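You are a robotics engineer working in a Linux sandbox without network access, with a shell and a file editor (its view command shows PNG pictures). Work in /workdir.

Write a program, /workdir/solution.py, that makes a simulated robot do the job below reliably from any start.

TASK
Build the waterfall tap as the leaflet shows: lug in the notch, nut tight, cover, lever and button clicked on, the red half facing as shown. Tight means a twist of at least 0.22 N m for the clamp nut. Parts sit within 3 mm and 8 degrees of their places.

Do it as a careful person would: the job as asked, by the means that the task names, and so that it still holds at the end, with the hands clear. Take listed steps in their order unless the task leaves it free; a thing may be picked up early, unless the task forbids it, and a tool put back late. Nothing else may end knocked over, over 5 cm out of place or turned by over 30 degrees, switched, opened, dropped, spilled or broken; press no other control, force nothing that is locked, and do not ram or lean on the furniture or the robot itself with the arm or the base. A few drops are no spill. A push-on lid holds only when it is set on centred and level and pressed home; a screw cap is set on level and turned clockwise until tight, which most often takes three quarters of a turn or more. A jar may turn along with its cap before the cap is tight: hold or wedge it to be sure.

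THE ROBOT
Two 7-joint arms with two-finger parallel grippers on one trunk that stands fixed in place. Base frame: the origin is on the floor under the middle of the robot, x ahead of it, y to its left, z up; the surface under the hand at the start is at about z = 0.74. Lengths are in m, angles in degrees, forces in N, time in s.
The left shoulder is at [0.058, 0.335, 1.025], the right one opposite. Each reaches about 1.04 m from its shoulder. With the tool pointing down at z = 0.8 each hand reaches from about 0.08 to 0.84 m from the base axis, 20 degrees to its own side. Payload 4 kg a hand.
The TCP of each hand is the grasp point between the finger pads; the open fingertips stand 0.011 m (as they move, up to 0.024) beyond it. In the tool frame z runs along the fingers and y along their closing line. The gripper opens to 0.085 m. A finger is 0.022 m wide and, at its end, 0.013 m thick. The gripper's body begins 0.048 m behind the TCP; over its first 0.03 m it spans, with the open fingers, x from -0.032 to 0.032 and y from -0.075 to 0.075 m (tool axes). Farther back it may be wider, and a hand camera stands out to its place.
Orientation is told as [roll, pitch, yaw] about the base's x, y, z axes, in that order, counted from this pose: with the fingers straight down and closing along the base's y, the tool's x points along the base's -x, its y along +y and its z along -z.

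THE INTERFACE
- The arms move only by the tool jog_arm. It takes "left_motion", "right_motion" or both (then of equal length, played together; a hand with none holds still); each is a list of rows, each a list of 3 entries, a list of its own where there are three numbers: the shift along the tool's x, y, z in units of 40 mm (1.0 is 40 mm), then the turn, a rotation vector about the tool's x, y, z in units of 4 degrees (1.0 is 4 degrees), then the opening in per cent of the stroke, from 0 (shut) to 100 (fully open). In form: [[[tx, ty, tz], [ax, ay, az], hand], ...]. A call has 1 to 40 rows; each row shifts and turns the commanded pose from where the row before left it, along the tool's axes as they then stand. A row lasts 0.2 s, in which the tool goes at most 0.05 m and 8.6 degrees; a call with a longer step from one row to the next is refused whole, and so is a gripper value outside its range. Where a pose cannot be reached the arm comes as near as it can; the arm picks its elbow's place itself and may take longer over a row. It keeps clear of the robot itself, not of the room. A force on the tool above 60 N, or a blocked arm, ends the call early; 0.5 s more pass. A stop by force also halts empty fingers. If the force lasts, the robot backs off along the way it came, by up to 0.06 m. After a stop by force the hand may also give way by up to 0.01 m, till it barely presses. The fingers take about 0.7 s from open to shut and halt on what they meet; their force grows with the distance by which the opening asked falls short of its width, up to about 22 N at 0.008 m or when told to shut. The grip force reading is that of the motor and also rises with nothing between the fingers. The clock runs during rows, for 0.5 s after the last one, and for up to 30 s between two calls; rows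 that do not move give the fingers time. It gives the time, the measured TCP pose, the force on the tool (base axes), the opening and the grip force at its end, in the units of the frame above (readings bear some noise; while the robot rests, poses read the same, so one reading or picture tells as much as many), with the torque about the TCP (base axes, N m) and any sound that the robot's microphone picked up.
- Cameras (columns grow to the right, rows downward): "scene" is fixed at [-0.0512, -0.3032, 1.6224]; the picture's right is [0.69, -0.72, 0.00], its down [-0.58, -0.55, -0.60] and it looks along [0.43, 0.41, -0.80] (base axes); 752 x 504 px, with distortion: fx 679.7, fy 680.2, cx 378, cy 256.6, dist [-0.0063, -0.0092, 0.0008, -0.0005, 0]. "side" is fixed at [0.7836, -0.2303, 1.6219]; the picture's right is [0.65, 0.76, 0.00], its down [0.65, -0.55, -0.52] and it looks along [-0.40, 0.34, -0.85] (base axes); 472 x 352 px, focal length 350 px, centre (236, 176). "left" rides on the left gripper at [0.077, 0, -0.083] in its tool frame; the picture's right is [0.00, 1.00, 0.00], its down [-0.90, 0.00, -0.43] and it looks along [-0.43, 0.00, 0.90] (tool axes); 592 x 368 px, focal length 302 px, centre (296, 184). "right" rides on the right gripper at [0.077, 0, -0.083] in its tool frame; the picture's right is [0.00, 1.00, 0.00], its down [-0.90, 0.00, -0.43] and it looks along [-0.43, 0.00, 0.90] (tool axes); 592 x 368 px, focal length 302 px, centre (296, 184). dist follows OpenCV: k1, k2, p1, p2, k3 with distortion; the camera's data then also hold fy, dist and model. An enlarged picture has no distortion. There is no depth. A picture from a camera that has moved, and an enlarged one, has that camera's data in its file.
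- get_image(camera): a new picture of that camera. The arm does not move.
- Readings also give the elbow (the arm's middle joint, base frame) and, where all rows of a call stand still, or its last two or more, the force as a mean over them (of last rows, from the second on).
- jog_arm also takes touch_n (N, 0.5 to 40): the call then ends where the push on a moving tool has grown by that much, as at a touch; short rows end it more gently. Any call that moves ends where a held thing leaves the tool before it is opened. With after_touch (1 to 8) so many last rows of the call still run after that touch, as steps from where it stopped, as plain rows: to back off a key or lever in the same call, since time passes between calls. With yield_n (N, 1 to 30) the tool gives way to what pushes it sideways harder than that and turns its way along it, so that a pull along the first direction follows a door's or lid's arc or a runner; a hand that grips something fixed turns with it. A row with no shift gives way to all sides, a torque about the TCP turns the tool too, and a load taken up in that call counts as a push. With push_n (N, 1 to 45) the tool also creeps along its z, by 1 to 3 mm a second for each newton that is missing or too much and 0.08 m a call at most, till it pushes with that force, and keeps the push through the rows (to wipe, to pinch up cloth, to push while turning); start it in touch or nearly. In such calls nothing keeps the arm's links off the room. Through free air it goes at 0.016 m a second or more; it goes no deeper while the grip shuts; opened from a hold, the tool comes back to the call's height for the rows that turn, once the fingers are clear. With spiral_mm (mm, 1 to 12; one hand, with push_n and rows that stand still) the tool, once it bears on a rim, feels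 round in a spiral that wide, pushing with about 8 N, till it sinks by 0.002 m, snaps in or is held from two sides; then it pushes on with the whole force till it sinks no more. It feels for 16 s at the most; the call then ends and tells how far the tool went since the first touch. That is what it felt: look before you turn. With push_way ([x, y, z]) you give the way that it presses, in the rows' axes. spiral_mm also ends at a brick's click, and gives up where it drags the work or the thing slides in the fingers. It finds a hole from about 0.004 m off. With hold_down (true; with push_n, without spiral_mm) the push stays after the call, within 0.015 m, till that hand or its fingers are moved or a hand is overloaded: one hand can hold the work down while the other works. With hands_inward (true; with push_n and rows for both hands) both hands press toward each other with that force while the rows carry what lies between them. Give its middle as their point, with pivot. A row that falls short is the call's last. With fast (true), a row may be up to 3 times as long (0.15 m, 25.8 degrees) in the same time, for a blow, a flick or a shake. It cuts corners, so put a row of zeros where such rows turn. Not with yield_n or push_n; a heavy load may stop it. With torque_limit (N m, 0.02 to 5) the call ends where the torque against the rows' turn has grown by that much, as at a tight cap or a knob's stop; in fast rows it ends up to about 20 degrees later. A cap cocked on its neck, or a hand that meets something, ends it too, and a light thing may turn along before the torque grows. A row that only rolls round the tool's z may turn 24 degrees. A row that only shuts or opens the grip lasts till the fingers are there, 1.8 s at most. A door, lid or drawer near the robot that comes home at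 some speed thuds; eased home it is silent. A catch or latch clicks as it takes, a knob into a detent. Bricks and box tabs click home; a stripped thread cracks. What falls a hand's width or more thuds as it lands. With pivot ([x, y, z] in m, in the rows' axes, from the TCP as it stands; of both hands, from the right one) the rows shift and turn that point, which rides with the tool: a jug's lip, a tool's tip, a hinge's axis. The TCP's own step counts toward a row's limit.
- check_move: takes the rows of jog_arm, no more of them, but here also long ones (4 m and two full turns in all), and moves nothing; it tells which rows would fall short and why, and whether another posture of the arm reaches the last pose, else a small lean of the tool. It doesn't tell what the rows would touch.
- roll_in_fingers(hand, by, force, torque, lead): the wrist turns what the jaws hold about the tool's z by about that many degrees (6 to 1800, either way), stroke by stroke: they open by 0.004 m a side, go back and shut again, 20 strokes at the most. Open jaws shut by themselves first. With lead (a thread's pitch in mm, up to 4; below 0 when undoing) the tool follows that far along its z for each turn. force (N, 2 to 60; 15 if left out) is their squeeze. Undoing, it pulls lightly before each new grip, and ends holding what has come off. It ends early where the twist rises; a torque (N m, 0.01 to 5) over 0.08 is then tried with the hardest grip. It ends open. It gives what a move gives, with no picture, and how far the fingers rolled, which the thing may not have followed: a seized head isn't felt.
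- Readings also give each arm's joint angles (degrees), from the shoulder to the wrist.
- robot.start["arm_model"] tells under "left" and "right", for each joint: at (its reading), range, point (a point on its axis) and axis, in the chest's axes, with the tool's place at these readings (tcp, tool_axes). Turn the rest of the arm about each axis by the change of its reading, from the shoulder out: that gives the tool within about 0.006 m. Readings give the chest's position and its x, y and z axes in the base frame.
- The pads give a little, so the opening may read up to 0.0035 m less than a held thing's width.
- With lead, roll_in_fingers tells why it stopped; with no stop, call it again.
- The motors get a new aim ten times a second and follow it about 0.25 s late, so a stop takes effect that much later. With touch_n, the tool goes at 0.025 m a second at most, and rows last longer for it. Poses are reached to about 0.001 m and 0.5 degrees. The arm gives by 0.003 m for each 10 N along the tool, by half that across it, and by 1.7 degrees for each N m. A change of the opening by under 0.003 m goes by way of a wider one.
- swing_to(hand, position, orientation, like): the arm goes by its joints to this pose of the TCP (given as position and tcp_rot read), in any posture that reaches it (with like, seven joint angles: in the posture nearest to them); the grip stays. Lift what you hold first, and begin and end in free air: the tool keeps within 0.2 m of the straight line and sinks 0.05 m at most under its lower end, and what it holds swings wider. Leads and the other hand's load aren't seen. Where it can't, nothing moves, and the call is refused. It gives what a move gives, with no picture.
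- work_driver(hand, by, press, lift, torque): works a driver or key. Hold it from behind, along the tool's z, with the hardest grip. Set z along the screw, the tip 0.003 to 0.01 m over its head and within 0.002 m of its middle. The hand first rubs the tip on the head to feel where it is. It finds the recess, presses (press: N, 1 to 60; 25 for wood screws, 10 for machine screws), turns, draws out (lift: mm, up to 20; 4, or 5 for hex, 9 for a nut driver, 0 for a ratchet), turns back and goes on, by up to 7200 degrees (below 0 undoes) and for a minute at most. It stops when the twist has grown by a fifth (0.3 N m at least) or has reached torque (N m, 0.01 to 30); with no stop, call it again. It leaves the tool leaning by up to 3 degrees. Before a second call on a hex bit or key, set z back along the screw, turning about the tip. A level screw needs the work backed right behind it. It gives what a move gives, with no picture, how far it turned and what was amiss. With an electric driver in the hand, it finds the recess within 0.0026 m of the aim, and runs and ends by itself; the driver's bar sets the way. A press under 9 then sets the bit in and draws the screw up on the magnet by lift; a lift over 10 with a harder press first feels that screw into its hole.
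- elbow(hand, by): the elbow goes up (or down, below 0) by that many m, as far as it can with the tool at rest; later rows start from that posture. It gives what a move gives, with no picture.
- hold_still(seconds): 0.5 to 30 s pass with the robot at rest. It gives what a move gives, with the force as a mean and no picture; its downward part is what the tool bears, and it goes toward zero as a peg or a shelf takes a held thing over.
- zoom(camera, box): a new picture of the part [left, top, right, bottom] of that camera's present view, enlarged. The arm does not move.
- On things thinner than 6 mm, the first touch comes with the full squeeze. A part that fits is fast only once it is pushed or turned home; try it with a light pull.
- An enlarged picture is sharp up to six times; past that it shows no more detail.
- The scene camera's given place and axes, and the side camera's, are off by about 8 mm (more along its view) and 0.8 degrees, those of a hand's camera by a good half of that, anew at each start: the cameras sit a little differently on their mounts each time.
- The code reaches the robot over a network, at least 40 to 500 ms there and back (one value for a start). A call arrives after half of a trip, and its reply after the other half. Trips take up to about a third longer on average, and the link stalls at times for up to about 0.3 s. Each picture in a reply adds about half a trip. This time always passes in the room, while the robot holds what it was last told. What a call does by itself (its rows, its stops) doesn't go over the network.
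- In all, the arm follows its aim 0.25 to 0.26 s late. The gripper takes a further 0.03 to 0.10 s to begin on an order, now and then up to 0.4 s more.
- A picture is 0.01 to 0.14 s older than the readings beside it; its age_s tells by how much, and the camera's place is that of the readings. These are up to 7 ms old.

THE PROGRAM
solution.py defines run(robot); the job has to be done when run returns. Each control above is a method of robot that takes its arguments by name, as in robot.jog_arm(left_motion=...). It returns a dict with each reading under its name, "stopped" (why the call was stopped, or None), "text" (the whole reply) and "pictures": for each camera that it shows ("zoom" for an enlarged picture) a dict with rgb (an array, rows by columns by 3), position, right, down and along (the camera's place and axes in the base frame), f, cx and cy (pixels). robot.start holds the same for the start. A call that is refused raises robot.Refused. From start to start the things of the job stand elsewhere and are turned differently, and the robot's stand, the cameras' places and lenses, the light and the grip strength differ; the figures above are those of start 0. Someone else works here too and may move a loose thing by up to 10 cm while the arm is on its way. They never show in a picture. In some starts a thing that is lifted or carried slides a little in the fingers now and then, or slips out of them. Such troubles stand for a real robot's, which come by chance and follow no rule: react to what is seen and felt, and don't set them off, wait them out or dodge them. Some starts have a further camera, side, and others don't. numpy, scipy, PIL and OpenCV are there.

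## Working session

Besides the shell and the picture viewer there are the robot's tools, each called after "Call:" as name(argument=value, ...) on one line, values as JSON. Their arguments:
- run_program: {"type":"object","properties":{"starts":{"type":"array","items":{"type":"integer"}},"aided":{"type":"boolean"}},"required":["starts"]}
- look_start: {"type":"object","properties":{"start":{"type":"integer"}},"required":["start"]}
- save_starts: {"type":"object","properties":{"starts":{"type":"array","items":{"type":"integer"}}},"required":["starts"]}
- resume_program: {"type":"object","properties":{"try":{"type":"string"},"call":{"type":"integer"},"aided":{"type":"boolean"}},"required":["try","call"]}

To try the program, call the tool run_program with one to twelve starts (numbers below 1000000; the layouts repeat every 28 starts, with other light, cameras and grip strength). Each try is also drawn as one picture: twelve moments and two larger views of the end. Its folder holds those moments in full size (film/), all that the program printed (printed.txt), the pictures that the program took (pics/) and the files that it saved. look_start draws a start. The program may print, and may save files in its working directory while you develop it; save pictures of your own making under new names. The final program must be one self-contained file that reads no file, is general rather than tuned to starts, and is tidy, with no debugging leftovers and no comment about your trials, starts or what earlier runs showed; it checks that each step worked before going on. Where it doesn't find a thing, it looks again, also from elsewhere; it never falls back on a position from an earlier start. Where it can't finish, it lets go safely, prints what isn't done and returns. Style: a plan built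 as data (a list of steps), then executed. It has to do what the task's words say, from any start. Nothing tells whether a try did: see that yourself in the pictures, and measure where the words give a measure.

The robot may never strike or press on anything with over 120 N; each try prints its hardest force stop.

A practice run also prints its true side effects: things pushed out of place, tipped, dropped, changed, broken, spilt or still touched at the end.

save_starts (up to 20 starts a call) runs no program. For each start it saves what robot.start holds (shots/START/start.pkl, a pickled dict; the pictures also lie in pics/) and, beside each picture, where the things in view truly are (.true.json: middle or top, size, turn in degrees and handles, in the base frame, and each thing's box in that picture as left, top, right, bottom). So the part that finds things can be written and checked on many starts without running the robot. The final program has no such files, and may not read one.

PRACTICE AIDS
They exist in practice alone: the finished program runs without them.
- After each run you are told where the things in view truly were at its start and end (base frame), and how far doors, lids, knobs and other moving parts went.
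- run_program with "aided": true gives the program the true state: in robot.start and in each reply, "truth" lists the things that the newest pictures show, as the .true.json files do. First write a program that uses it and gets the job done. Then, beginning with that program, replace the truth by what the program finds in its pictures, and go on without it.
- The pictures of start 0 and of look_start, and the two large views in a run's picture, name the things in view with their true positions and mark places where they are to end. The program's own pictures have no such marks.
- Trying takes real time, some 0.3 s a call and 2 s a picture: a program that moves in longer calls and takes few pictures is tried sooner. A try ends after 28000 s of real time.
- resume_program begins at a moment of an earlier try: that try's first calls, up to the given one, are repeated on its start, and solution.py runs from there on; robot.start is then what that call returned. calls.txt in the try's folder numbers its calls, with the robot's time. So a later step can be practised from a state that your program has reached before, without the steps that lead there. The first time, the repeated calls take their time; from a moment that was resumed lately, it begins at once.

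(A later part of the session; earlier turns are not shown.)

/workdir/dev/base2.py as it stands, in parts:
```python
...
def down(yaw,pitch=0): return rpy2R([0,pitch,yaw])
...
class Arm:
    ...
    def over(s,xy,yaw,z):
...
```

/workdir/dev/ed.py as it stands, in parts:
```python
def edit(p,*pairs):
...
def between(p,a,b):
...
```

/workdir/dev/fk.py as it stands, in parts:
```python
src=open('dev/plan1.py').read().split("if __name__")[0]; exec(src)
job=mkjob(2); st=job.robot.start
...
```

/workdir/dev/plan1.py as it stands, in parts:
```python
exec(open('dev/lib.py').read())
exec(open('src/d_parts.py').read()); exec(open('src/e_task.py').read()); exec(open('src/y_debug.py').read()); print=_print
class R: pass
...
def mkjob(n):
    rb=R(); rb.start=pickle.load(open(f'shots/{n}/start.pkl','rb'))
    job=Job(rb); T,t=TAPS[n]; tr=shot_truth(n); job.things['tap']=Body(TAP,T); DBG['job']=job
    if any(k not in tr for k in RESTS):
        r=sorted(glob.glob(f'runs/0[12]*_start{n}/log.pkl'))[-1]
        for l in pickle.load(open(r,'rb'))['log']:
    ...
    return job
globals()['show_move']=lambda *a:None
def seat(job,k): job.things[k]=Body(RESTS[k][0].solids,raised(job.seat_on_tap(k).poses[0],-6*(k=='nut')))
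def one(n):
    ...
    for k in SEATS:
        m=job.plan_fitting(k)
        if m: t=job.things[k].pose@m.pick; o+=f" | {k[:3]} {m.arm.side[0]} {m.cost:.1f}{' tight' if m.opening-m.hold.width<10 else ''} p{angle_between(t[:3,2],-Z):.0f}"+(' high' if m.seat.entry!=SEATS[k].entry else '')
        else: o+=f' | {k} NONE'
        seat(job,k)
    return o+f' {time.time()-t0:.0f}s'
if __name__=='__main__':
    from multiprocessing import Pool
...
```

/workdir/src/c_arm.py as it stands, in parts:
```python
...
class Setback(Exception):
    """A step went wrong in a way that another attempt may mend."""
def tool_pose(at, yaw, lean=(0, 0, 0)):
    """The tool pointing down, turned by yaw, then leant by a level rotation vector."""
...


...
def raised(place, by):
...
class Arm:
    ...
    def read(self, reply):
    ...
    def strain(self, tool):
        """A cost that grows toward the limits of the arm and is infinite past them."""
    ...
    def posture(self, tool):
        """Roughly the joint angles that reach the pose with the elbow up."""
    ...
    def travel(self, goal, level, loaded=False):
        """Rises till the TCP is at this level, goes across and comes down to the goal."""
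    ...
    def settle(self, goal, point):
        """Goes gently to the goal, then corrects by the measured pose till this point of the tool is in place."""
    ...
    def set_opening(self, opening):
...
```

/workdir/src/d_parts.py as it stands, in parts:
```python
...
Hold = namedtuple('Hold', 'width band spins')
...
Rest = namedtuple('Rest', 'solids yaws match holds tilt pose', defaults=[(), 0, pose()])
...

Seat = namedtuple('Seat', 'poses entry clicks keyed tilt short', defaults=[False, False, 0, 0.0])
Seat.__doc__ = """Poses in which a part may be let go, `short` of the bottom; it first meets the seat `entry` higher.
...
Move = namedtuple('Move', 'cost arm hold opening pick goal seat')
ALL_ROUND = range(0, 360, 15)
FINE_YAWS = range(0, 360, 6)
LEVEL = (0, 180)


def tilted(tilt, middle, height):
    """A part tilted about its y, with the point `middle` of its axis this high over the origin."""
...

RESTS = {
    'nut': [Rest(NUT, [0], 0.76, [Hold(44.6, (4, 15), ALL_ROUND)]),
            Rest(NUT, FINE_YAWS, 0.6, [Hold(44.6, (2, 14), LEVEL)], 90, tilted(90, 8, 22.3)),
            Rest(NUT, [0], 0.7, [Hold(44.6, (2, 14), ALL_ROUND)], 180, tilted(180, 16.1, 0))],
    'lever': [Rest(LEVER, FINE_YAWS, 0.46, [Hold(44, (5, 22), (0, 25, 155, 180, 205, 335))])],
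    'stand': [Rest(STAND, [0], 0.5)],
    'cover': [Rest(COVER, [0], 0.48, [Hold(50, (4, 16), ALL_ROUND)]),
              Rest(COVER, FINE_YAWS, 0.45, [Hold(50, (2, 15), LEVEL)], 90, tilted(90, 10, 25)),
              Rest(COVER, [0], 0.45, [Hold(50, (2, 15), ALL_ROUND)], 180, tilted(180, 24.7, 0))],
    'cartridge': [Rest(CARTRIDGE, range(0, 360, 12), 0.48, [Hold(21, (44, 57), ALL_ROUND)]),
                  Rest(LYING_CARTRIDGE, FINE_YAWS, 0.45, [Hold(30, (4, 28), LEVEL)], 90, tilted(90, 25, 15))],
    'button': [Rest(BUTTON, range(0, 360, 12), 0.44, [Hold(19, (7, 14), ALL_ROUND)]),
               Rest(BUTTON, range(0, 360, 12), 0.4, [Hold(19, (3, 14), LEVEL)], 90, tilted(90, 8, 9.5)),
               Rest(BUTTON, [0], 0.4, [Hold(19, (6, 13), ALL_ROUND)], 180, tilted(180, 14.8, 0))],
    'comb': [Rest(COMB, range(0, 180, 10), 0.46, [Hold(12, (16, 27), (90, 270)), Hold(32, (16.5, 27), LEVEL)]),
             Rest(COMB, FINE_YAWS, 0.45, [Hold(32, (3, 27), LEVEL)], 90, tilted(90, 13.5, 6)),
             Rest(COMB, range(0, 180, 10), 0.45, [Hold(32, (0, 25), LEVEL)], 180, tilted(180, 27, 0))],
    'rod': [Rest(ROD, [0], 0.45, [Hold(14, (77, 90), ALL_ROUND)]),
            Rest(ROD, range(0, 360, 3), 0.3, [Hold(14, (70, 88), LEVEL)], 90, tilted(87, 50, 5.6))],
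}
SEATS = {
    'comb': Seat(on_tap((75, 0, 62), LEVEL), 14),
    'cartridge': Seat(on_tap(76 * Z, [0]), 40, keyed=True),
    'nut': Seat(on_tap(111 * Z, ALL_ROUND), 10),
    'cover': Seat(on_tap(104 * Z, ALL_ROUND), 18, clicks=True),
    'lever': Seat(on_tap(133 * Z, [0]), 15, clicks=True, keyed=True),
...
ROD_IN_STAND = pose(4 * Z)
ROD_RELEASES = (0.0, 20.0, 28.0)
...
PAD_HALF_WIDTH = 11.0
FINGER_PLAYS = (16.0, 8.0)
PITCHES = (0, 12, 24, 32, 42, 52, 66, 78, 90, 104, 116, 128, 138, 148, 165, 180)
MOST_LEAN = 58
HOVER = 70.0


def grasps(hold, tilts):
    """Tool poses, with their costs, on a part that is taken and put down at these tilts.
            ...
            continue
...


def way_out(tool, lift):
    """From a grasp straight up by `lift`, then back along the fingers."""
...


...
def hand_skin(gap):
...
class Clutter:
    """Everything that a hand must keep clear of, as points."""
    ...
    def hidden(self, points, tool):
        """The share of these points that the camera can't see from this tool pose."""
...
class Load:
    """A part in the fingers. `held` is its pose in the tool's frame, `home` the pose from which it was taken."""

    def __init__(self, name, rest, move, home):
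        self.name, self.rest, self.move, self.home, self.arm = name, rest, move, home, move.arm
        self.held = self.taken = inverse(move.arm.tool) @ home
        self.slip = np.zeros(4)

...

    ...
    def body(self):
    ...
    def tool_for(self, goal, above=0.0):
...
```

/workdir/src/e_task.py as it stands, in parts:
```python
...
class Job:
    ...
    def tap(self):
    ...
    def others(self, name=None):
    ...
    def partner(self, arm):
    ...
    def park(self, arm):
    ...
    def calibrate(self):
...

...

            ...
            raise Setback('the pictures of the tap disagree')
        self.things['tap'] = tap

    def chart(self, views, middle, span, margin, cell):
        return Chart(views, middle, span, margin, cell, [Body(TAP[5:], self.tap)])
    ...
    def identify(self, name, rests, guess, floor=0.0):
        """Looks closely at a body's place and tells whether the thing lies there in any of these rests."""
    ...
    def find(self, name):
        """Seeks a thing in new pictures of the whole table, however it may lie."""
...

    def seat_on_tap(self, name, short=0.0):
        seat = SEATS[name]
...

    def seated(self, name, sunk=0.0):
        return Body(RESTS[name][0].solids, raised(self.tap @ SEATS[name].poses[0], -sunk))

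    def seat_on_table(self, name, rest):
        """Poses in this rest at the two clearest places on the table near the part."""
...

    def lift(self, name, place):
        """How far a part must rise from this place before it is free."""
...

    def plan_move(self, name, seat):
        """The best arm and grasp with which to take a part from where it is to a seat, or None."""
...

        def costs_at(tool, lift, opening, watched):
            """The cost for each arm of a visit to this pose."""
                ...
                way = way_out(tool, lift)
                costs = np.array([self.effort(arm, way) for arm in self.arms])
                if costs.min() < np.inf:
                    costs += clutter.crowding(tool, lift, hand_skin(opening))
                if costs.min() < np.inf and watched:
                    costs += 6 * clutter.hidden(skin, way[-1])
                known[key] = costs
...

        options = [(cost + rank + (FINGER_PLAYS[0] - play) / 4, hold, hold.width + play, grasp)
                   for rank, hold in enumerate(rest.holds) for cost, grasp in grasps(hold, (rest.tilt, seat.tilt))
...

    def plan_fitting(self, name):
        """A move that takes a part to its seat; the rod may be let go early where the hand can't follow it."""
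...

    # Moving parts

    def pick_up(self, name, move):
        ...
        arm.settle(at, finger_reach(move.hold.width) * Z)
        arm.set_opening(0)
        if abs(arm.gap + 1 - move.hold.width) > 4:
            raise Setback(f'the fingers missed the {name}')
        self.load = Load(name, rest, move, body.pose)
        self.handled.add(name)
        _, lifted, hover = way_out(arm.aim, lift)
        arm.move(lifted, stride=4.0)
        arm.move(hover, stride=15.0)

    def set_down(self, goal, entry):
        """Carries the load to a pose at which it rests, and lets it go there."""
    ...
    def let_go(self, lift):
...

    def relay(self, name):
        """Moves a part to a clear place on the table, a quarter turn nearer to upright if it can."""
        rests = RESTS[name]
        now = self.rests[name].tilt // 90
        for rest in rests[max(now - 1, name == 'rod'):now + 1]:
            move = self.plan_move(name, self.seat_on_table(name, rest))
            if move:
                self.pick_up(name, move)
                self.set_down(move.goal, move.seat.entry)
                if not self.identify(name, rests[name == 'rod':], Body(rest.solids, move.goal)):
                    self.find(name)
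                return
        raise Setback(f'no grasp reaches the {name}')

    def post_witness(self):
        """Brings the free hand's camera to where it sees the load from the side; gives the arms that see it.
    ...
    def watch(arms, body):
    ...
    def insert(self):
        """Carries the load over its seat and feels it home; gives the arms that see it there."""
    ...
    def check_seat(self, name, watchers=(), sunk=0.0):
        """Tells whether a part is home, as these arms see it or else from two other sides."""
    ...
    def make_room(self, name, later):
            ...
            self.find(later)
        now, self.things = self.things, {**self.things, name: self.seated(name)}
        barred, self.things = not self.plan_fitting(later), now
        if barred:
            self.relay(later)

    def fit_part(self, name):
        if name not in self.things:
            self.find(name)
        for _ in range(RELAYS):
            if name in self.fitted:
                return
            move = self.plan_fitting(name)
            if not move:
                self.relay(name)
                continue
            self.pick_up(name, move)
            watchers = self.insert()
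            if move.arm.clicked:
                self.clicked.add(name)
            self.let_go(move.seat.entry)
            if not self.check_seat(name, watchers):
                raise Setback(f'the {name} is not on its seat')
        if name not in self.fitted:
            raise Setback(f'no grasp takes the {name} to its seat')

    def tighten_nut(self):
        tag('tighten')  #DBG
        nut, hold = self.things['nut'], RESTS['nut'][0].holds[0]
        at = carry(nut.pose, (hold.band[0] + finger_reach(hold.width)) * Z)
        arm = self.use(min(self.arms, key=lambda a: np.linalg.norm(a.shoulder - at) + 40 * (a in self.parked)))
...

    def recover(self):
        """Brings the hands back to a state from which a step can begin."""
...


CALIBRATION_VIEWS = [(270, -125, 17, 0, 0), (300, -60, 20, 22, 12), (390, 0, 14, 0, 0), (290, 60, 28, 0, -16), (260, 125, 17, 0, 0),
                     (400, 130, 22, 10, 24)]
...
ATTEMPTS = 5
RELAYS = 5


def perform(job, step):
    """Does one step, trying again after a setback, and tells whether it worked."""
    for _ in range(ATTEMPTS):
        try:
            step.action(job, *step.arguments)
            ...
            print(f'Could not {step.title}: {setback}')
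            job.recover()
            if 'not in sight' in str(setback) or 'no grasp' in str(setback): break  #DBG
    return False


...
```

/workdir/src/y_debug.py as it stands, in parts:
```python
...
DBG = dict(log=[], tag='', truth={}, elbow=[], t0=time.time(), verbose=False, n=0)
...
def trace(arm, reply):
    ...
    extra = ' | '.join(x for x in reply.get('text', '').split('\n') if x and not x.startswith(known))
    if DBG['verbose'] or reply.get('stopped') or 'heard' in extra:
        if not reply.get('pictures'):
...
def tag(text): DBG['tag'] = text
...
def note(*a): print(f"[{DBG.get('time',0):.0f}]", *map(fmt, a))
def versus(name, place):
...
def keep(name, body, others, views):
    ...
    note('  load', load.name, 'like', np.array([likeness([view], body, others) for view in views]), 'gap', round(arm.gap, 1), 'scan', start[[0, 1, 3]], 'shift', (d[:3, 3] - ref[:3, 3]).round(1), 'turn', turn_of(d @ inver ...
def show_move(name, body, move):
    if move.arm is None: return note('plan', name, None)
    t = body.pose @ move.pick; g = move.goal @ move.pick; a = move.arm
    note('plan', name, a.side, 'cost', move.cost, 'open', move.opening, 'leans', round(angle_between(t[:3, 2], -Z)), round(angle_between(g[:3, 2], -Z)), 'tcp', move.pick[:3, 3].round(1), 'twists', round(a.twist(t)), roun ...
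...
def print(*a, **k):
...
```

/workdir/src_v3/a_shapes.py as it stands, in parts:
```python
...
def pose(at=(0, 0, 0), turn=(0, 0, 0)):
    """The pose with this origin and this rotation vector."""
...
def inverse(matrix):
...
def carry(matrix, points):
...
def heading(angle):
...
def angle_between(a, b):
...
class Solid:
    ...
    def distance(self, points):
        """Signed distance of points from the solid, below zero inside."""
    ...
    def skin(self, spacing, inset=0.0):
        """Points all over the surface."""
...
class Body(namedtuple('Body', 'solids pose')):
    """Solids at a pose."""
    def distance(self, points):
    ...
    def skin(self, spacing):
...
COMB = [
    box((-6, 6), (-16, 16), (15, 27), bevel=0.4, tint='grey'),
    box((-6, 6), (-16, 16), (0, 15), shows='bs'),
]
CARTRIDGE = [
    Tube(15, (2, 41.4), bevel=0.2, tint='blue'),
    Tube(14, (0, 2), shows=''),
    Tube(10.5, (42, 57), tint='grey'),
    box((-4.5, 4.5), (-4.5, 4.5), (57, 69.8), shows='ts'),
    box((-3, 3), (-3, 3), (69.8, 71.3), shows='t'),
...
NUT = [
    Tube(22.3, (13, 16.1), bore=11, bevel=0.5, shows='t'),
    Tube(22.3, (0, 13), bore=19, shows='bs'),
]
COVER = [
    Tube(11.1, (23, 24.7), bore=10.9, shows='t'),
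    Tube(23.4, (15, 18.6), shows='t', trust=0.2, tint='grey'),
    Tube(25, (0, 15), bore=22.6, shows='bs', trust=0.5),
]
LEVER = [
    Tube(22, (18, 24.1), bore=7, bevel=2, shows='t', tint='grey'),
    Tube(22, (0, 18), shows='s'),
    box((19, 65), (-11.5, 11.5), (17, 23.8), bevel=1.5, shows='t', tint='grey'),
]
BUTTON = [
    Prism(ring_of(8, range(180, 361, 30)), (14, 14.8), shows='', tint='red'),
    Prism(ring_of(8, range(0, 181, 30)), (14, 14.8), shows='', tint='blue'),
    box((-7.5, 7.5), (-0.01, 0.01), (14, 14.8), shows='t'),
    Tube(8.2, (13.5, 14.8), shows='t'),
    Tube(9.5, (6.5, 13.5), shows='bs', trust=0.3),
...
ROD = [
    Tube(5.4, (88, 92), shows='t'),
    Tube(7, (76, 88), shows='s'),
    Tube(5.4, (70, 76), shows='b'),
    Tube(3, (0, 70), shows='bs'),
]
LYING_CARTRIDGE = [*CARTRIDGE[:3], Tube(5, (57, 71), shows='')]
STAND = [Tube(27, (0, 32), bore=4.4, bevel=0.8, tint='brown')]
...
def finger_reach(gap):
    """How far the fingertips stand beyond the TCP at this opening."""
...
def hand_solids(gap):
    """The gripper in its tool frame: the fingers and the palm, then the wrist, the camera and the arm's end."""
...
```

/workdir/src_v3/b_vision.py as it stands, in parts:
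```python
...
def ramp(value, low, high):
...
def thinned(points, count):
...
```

```bash
cd /workdir; python3 - <<'E'
exec(open('dev/ed.py').read())
D='src/d_parts.py'
edit(D,
("'poses entry clicks keyed tilt short', defaults=[False, False, 0, 0.0])","'poses entry clicks keyed short', defaults=[False, False, 0.0])"),
(between(D,"RESTS = {","SEATS = {"),'''RESTS = {
    'nut': [Rest(NUT, [0], 0.76, [Hold(44.6, (4, 15), ALL_ROUND)]),
            Rest(NUT, FINE_YAWS, 0.6, [Hold(44.6, (0, 9), LEVEL)], 90, tilted(90, 8, 22.3)),
            Rest(NUT, [0], 0.7, [Hold(44.6, (0, 12), ALL_ROUND)], 180, tilted(180, 16.1, 0))],
    'lever': [Rest(LEVER, FINE_YAWS, 0.46, [Hold(44, (5, 22), LEVER_SPINS), Hold(44, (13, 22), LEVER_SPINS)]),
              Rest(LEVER, FINE_YAWS, 0.46, [Hold(44, (0, 10), LEVER_SPINS)], 180, tilted(180, 24.1, 0))],
    'stand': [Rest(STAND, [0], 0.5)],
    'cover': [Rest(COVER, [0], 0.48, [Hold(50, (4, 16), ALL_ROUND)]),
              Rest(COVER, FINE_YAWS, 0.45, [Hold(50, (0, 9), LEVEL)], 90, tilted(90, 10, 25)),
              Rest(COVER, [0], 0.45, [Hold(50, (0, 12), ALL_ROUND)], 180, tilted(180, 24.7, 0))],
    'cartridge': [Rest(CARTRIDGE, range(0, 360, 12), 0.48, [Hold(21, (44, 57), ALL_ROUND)]),
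                  Rest(LYING_CARTRIDGE, FINE_YAWS, 0.45, [Hold(30, (4, 28), LEVEL)], 90, tilted(90, 25, 15))],
    'button': [Rest(BUTTON, range(0, 360, 12), 0.44, [Hold(19, (7, 14), ALL_ROUND)]),
               Rest(BUTTON, range(0, 360, 12), 0.4, [Hold(12.6, (0, 5), LEVEL)], 90, tilted(90, 8, 9.5)),
               Rest(BUTTON, [0], 0.4, [Hold(12.6, (0, 5), ALL_ROUND)], 180, tilted(180, 14.8, 0))],
    'comb': [Rest(COMB, range(0, 180, 10), 0.46, [Hold(12, (16, 27), CROSSWISE), Hold(32, (16.5, 27), LEVEL)]),
             Rest(COMB, FINE_YAWS, 0.45, [Hold(32, (0, 13), LEVEL)], 90, tilted(90, 13.5, 6)),
             Rest(COMB, FINE_YAWS, 0.45, [Hold(12, (0, 13), CROSSWISE)], 90, tilted(90, 13.5, 16) @ pose(turn=90 * Z)),
             Rest(COMB, range(0, 180, 10), 0.45, [Hold(32, (0, 13), LEVEL)], 180, tilted(180, 27, 0))],
    'rod': [Rest(ROD, [0], 0.45, [Hold(14, (77, 90), ALL_ROUND)]),
            Rest(ROD, range(0, 360, 3), 0.4, [Hold(6, (44, 66), LEVEL)], 90, tilted(87, 50, 5.6))],
}
'''),
("LEVEL = (0, 180)\n","LEVEL, CROSSWISE, LEVER_SPINS = (0, 180), (90, 270), (0, 25, 155, 180, 205, 335)\n"),
(between(D,"def grasps(","def way_out"),'''def grasps(hold, tilt):
    """Tool poses, with their costs, on a part that rests at this tilt.
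    The fingers close along its y, and a corner of the pads is at an end of the band."""
    reach, band = finger_reach(hold.width), np.outer(np.linspace(*hold.band, 25), Z)
    for pitch, side, across in product(PITCHES, (1, -1), OVERLAPS):
        if abs(pitch - tilt) > MOST_LEAN or side < 0 and pitch in LEVEL:
            continue
        upper = 1 if pitch < 90 else -1
        corner = side * upper * PAD_HALF_WIDTH, 0, reach
        grasp = tool_pose((-side * across, 0, hold.band[upper < 0]), 0, -side * pitch * Y) @ pose(np.negative(corner))
        x, _, z = carry(inverse(grasp), band).T
        covered = (np.abs(x) < PAD_HALF_WIDTH + 0.1) & (z < reach + 0.1)
        length = covered.mean() * np.ptp(hold.band)
        if length > 3.5 and (abs(x[covered].mean()) < 7 or 20 < pitch < 160):
            off_middle = abs(across - 11) / 6 if tilt == 90 else abs(x[covered].mean()) / (4 + abs(pitch - tilt) / 4)
            yield abs(pitch - tilt) / 10 + 2.5 * (1 - covered.mean()) + off_middle + 0.3 * (side * pitch > 0), grasp


def room_between(one, other):
    """The least distance between two hands that come to the same part, open or shut."""
    gaps = product((one.hold.width, one.opening), (other.hold.width, other.opening), (0, 20))
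    return min(Body(hand_solids(first), one.pick).distance(carry(other.pick @ pose(-back * Z), hand_skin(second))).min()
               for first, second, back in gaps)


def meetings(give, take, spot):
    """Poses of a part at this spot in the air, with their costs, at which two hands hold it from either side."""
    axis = Rotation.align_vectors(give.pick[:3, 2] - take.pick[:3, 2], Z)[0].as_rotvec(degrees=True)
    for slope, swing, roll in product((90, 65, 115, 45, 135), (0, 25, -25), range(0, 360, 30)):
        place = tool_pose(spot, roll, -give.arm.outward * slope * heading(swing)) @ inverse(pose(take.pick[:3, 3], axis))
        tools = [(move.arm, place @ move.pick @ pose(-back * Z)) for move in (give, take) for back in (0, HOVER)]
        leans = np.array([angle_between(tool[:3, 2], -Z) for _, tool in tools])
        if leans.max() < 97:
            yield sum(arm.strain(tool) for arm, tool in tools) / 2 + np.ptp(leans) / 60 + abs(swing) / 50, place


'''),
("PITCHES = (0, 12, 24, 32, 42, 52, 66, 78, 90, 104, 116, 128, 138, 148, 165, 180)\nMOST_LEAN = 58\n",
 "PITCHES = (0, 12, 24, 32, 42, 52, 90, 102, 114, 126, 138, 156, 168, 180)\nOVERLAPS = (-13, -10, -7, -4, -1, 2, 4, 6, 8, 11, 14, 17)\nMOST_LEAN = 52\n"),
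("""    \"\"\"A part in the fingers. `held` is its pose in the tool's frame, `home` the pose from which it was taken.\"\"\"

    def __init__(self, name, rest, move, home):
        self.name, self.rest, self.move, self.home, self.arm = name, rest, move, home, move.arm
        self.held = self.taken = inverse(move.arm.tool) @ home
""","""    \"\"\"A part in the fingers. `held` is its pose in the tool's frame, `home` a pose at which it can be put back.\"\"\"

    def __init__(self, name, rest, move, place, home):
        self.name, self.rest, self.move, self.home, self.arm = name, rest, move, home, move.arm
        self.held = self.taken = inverse(move.arm.tool) @ place
"""),
)
P='src/e_task.py'
edit(P,
(between(P,"    def seat_on_tap","    def seated("),'''    def seats_on_tap(self, name):
        """The part's seat; the rod may also be let go early, where the hand can't follow it down."""
        seat = SEATS[name]
        return [seat._replace(poses=[raised(self.tap @ place, short) for place in seat.poses], entry=seat.entry - short, short=short)
                for short in (ROD_RELEASES if name == 'rod' else [0.0])]

'''),
(between(P,"    def seat_on_table","    def lift("),'''    def seats_on_table(self, name, rest):
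        """Poses in this rest at the clearest places on the table, those near the part first."""
        spots = carry(self.tap, [(x, y, 0) for x in (-40, 0, 40) for y in (-270, -220, -170, -120, 120, 170, 220, 270)]) * [1, 1, 0]
        clearance = np.min([body.distance(spots + 10 * Z) for body in self.others(name)], axis=0)
        costs = np.linalg.norm(spots - self.things[name].pose[:3, 3], axis=1) / 6 - np.minimum(clearance, 110)
        return [Seat([pose(spot, yaw * Z) @ rest.pose for spot in pair for yaw in range(0, 360, 30)], 16.0)
                for pair in spots[np.argsort(costs)[:6]].reshape(-1, 2, 3)]

'''),
(between(P,"    def plan_move","        def costs_at"),'''    def plan_move(self, name, rest, place, seats, arms):
        """The best arm and grasp with which to take a part from a place, or from the air if that is None,
        to the first of these seats that can be reached; None if there is none."""
        clutter, known = Clutter(self.others(name)), {}

'''),
("""for arm in self.arms])
                if costs.min() < np.inf:""","""for arm in arms])
                if costs.min() < np.inf:"""),
("costs += 6 * clutter.hidden(skin, way[-1])","costs += 6 * clutter.hidden(thinned(Body(rest.solids, place).skin(4), 40), way[-1])"),
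(between(P,"        options = [(cost + rank","    # Moving parts"),'''        options = sorted(((cost + rank + (FINGER_PLAYS[0] - play) / 4, hold, hold.width + play, grasp)
                          for rank, hold in enumerate(rest.holds) for cost, grasp in grasps(hold, rest.tilt)
                          for play in FINGER_PLAYS), key=lambda option: option[0])
        best = Move(np.inf, *[None] * 6)
        for seat, (cost, hold, opening, grasp) in product(seats, options):
            if best.arm and (seat is not best.seat or cost + 2.5 > best.cost):
                break
            picks = [pose(turn=spin * Z) @ grasp for spin in hold.spins]
            for pick in picks:
                taking = cost + (np.ones(len(arms)) if place is None else costs_at(place @ pick, self.lift(name, place), opening, True))
                for goal in seat.poses if taking.min() + 1 < best.cost else ():
                    put = goal @ (pick if seat.keyed else picks[0])
                    totals = taking + costs_at(put, seat.entry, opening, False)
                    if totals.min() < best.cost:
                        best = Move(totals.min(), arms[totals.argmin()], hold, opening, pick, put @ inverse(pick), seat)
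        show_move(name, place, best)  #DBG
        return best if best.arm else None

    def plan_handover(self, name, rest, seats):
        """The best way for one hand to pick a part up and for the other to take it on to a seat in this rest:
        both hands' moves and the part's pose as they meet; None if there is none."""
        place, plans = self.things[name].pose, []
        spot = np.array([self.tap[0, 3], min(self.tap[1, 3], 0) - 90, 300])
        for giver in self.arms:
            give = self.plan_move(name, self.rests[name], place, [Seat([place], 16.0)], [giver])
            for hold in rest.holds if give else ():
                first = self.plan_move(name, rest._replace(holds=[hold]), None, seats, [self.partner(giver)])
                for spin in hold.spins if first else ():
                    turn = pose(turn=(spin - hold.spins[0]) * Z)
                    take = first._replace(pick=turn @ first.pick, goal=first.goal @ inverse(turn))
                    room = room_between(give, take)
                    if room > 1:
                        cost = give.cost + take.cost + 3 * ramp(room, 6, 1)
                        plans += [(cost + effort, give, take, meeting) for effort, meeting in meetings(give, take, spot) if effort < np.inf]
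        show_handover(name, plans)  #DBG
        return min(plans, key=lambda plan: plan[0])[1:] if plans else None

'''),
("""        arm.set_opening(0)
        if abs(arm.gap + 1 - move.hold.width) > 4:
            raise Setback(f'the fingers missed the {name}')
        self.load = Load(name, rest, move, body.pose)
        self.handled.add(name)
        _, lifted, hover = way_out(arm.aim, lift)
        arm.move(lifted, stride=4.0)
        arm.move(hover, stride=15.0)
""","""        self.grip(name, rest, move, body.pose, body.pose)
        _, lifted, hover = way_out(arm.aim, lift)
        arm.move(lifted, stride=4.0)
        arm.move(hover, stride=15.0)

    def grip(self, name, rest, move, place, home):
        move.arm.set_opening(0)
        if abs(move.arm.gap + 1 - move.hold.width) > 4:
            raise Setback(f'the fingers missed the {name}')
        self.load = Load(name, rest, move, place, home)
        self.handled.add(name)

    def hand_over(self, name, rest, give, take, meeting):
        self.pick_up(name, give)
        tag('hand over ' + name)  #DBG
        giver, taker = give.arm, take.arm
        giver.travel(self.load.tool_for(meeting), meeting[2, 3], loaded=True)
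        place = self.load.place
        self.parked.discard(taker)
        taker.opening = take.opening
        taker.travel(place @ take.pick @ pose(-HOVER * Z), meeting[2, 3], loaded=True)
        show_meeting(self, taker, giver)  #DBG
        taker.settle(place @ take.pick, finger_reach(take.hold.width) * Z)
        self.grip(name, rest, take, place, self.things['stand'].pose @ ROD_IN_STAND if name == 'rod' else take.goal)
        show_meeting(self, taker, giver)  #DBG
        giver.set_opening(give.opening)
        giver.move(giver.aim @ pose(-HOVER * Z), stride=8.0)
        self.park(giver)

    def take(self, name, rest, seats):
        \"\"\"Takes a part up so that it can go to one of these seats in this rest; tells whether there was a way.\"\"\"
        if rest is self.rests[name]:
            plan = self.plan_move(name, rest, self.things[name].pose, seats, self.arms)
            if plan:
                self.pick_up(name, plan)
        else:
            plan = self.plan_handover(name, rest, seats)
            if plan:
                self.hand_over(name, rest, *plan)
        return bool(plan)
"""),
(between(P,"    def relay(","    def post_witness"),'''    def relay(self, name):
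        """Moves a part to a clear place on the table, and stands it up if it has fallen over."""
        for rest in (RESTS[name][0], self.rests[name]):
            if (rest.tilt or name != 'rod') and self.take(name, rest, self.seats_on_table(name, rest)):
                move = self.load.move
                self.set_down(move.goal, move.seat.entry)
                if not self.identify(name, RESTS[name][name == 'rod':], Body(rest.solids, move.goal)):
                    self.find(name)
                return
        raise Setback(f'no grasp reaches the {name}')

'''),
(between(P,"        now, self.things = self.things,","    def tighten_nut"),'''        now, self.things = self.things, {**self.things, name: self.seated(name)}
        move = self.plan_move(later, self.rests[later], now[later].pose, self.seats_on_tap(later), self.arms)
        self.things = now
        if not move:
            self.relay(later)

    def fetch(self, name):
        """Gets a part into a hand that can fit it. What has fallen over is first stood up on the table, bar the rod."""
        for _ in range(RELAYS):
            if (name == 'rod' or not self.rests[name].tilt) and self.take(name, RESTS[name][0], self.seats_on_tap(name)):
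                return
            self.relay(name)
        raise Setback(f'no grasp takes the {name} to its seat')

    def fit_part(self, name):
        if self.load is None and name not in self.things:
            self.find(name)
        if name in self.fitted:
            return
        if self.load is None:
            self.fetch(name)
        watchers, move = self.insert(), self.load.move
        if move.arm.clicked:
            self.clicked.add(name)
        self.let_go(move.seat.entry)
        if not self.check_seat(name, watchers):
            raise Setback(f'the {name} is not on its seat')

'''),
(between(P,"    def recover(","CALIBRATION_VIEWS = "),'''    def recover(self, giving_up):
        """Brings the hands back to a state from which a step can begin. A part is put back, but the rod,
        for which that is as hard as fitting it, stays in the hand for the next attempt."""
        tag('recover')  #DBG
        load = self.load
        if load and load.arm.gap < load.move.hold.width - 4:
            self.load = None
        for arm in self.arms:
            if arm not in self.parked and not (self.load and arm is load.arm):
                with suppress(Setback):
                    arm.set_opening(max(arm.gap + FINGER_PLAYS[1], 20))
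                    arm.move(*way_out(arm.aim, 16 if arm.tool[2, 3] < 230 else 0)[1:], stride=10.0)
        if self.load and (giving_up or load.name != 'rod' or load.rest.tilt):
            with suppress(Setback):
                self.set_down(load.home, self.lift(load.name, load.home))


'''),
("""    for _ in range(ATTEMPTS):
""","""    for attempt in range(1, ATTEMPTS + 1):
"""),
("            job.recover()\n","            job.recover(giving_up=attempt == ATTEMPTS)\n"),
("""        self.things['tap'] = tap
""","""        self.things['tap'] = tap
        self.arms[0].leftmost = self.tap[1, 3] + ROOM_TO_THE_LEFT
"""),
("RELAYS = 5\n","RELAYS = 4\nROOM_TO_THE_LEFT = 450.0\n"),
)
Y='src/y_debug.py'
edit(Y,("""def show_move(name, body, move):""","""def show_handover(name, plans):
    if not plans: return note('handover', name, None)
    c, g, t, m = min(plans, key=lambda p: p[0])
    note('handover', name, len(plans), 'cost', c, 'giver', g.arm.side, 'room', room_between(g, t), 'postures', g.arm.posture(m @ g.pick).round(), t.arm.posture(m @ t.pick).round(), 'leans', [round(angle_between((m @ x.pick)[:3, 2], -Z)) for x in (g, t)])
def show_meeting(job, taker, giver):
    note('  meeting', 'taker', taker.joints, taker.force, taker.gap, taker.tool[:3, 3] - taker.aim[:3, 3], 'giver', giver.joints, giver.gap, versus(job.load.name, job.load.place)); job.watch([taker], job.load.body)
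    keep(job.load.name, job.load.body, [], [0])
def show_move(name, place, move):"""),
("t = body.pose @ move.pick; g =","t = (move.goal if place is None else place) @ move.pick; g ="),
("or 'heard' in extra:","or 'heard' in extra or 'leant' in extra:"))
edit('dev/plan1.py',("m=job.plan_fitting(k)","m=job.plan_move(k,job.rests[k],job.things[k].pose,job.seats_on_tap(k),job.arms)"),("Body(RESTS[k][0].solids,raised(job.seat_on_tap(k).poses[0],-6*(k=='nut')))","job.seated(k,6*(k=='nut'))"),
 ("(' high' if m.seat.entry!=SEATS[k].entry else '')","(f' high{m.seat.short}' if m.seat.short else '')"),("DBG['job']=job","DBG['job']=job; job.arms[0].leftmost=T[1,3]+ROOM_TO_THE_LEFT"))
E
cat > dev/plan2.py <<'E'
src=open('dev/plan1.py').read().split("if __name__")[0]; exec(src)
def one(arg):
    n,name,i=arg
    job=mkjob(n); rng=np.random.default_rng(n*7+i); order=list(SEATS)
    for k in order[:order.index(name)]: seat(job,k)
    rest=RESTS[name][i]
    while True:
        p=job.tap[:3,3]*[1,1,0]+[rng.uniform(-90,90),rng.uniform(-250,250),0]
        b=Body(rest.solids,pose(p,rng.uniform(0,360)*Z)@rest.pose)
        if min(o.distance(b.skin(4)).min() for o in job.others(name))>12: break
    job.things[name],job.rests[name]=b,rest; t0=time.time(); L=[]
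    globals()['note']=lambda *a:L.append(' '.join(map(fmt,a)))
    plan=job.plan_handover(name,RESTS[name][0],job.seats_on_tap(name) if name=='rod' else job.seats_on_table(name,RESTS[name][0]))
    return f'{n} {i} {(p-job.tap[:3,3])[:2].round()} {L[-1]} {time.time()-t0:.0f}s'
if __name__=='__main__':
    from multiprocessing import Pool
    for o in Pool(2).map(one,[(int(n),k,i) for k in (sys.argv[2].split(',') if len(sys.argv)>2 else SEATS) for i in range(1,len(RESTS[k])) for n in sys.argv[1].split(',')],1): print(o)
E
export OMP_NUM_THREADS=1 OPENBLAS_NUM_THREADS=1; sh dev/b.sh; time python3 dev/plan2.py 8,19
```

```text
1676 solution.py
8 1 [-13. 113.] handover comb None 2s
19 1 [ 50. -99.] handover comb None 2s
8 2 [-34. 190.] handover comb 95 cost 12.06 giver right room 6.59 postures [-26.  20.   0. 109. -45.  83. 123.] [ 42.  28.   0.  93. -65.  39.  -9.] leans [51, 51] 4s
19 2 [   9. -110.] handover comb 108 cost 11.54 giver left room 3.00 postures [ 18.  34.   0.  79. -50.  61.  83.] [  3.  30.   0.  85. -48.  71. -86.] leans [45, 45] 5s
8 3 [ 16. 163.] handover comb 18 cost 9.20 giver left room 5.83 postures [  30.   43.    0.  117. -118.   80.   60.] [-29.  43.   0. 116. -62. 100. -30.] leans [90, 90] 3s
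19 3 [ -67. -215.] handover comb 45 cost 8.76 giver left room 5.83 postures [  7.  50.   0.  95. -96.  86.  73.] [ -7.  49.   0.  96. -84.  94. -16.] leans [90, 90] 5s
8 1 [-13. 113.] handover cartridge None 2s
19 1 [ -81. -112.] handover cartridge 815 cost 9.60 giver left room 14.71 postures [ 21.  25.   0. 103. -77.  33. -49.] [  4.  19.   0. 109. -71.  46.  47.] leans [52, 52] 15s
8 1 [-13. 113.] handover nut None 2s
19 1 [ 50. -99.] handover nut None 4s
8 2 [-34. 190.] handover nut 87 cost 9.06 giver left room 8.17 postures [  31.   43.    0.  115. -120.   79.   44.] [-29.  43.   0. 116. -62. 100. -30.] leans [90, 90] 18s
19 2 [   9. -110.] handover nut 100 cost 8.38 giver right room 8.17 postures [-11.  50.   0.  95. -81.  97. -17.] [  13.   50.    0.   93. -101.   82.   57.] leans [90, 90] 39s
8 1 [-13. 113.] handover cover None 2s
19 1 [ 50. -99.] handover cover None 5s
8 2 [-34. 190.] handover cover 97 cost 8.92 giver left room 10.78 postures [  32.   43.    0.  115. -120.   79.   59.] [-29.  43.   0. 116. -62. 100. -15.] leans [90, 90] 18s
19 2 [   9. -110.] handover cover 100 cost 7.77 giver right room 10.78 postures [-11.  50.   0.  95. -81.  96. -17.] [  13.   50.    0.   93. -101.   82.   57.] leans [90, 90] 41s
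8 1 [ -29. -156.] handover lever 67 cost 13.25 giver right room 3.00 postures [-38.  42.   0. 117. -60. 100.  30.] [  38.   42.    0.  116. -132.   75.   57.] leans [89, 89] 16s
19 1 [ -81. -112.] handover lever 131 cost 8.86 giver left room 3.00 postures [  8.  50.   0.  95. -96.  86.  43.] [ -7.  49.   0.  96. -84.  94.  44.] leans [90, 90] 6s
8 1 [-13. 113.] handover button None 1s
19 1 [84.  2.] handover button 801 cost 12.61 giver left room 2.00 postures [ 22.  24.   0. 102. -75.  32. -52.] [  4.  19.   0. 109. -71.  46. -13.] leans [52, 52] 18s
8 2 [-34. 190.] handover button 253 cost 11.18 giver left room 2.00 postures [  30.   43.    0.  117. -118.   80.   45.] [-29.  43.   0. 116. -62. 100. -15.] leans [90, 90] 17s
19 2 [   9. -110.] handover button 254 cost 11.22 giver right room 2.00 postures [-13.  50.   0.  94. -79.  98. -17.] [  13.   50.    0.   93. -101.   82.   57.] leans [90, 90] 28s
8 1 [ -29. -156.] handover rod 700 cost 12.18 giver right room 9.86 postures [-24.  17.   0. 109. -41.  79. -61.] [ 44.  28.   0.  88. -50.  41.  -9.] leans [45, 45] 15s
19 1 [-83. -86.] handover rod 27 cost 17.40 giver right room 5.85 postures [   8.   28.    0.   79.  -27.   71. -101.] [  30.   39.    0.   58.  -24.   71. -127.] leans [26, 26] 6s
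real	2m19.781s
user	4m33.809s
sys	0m0.424s
```

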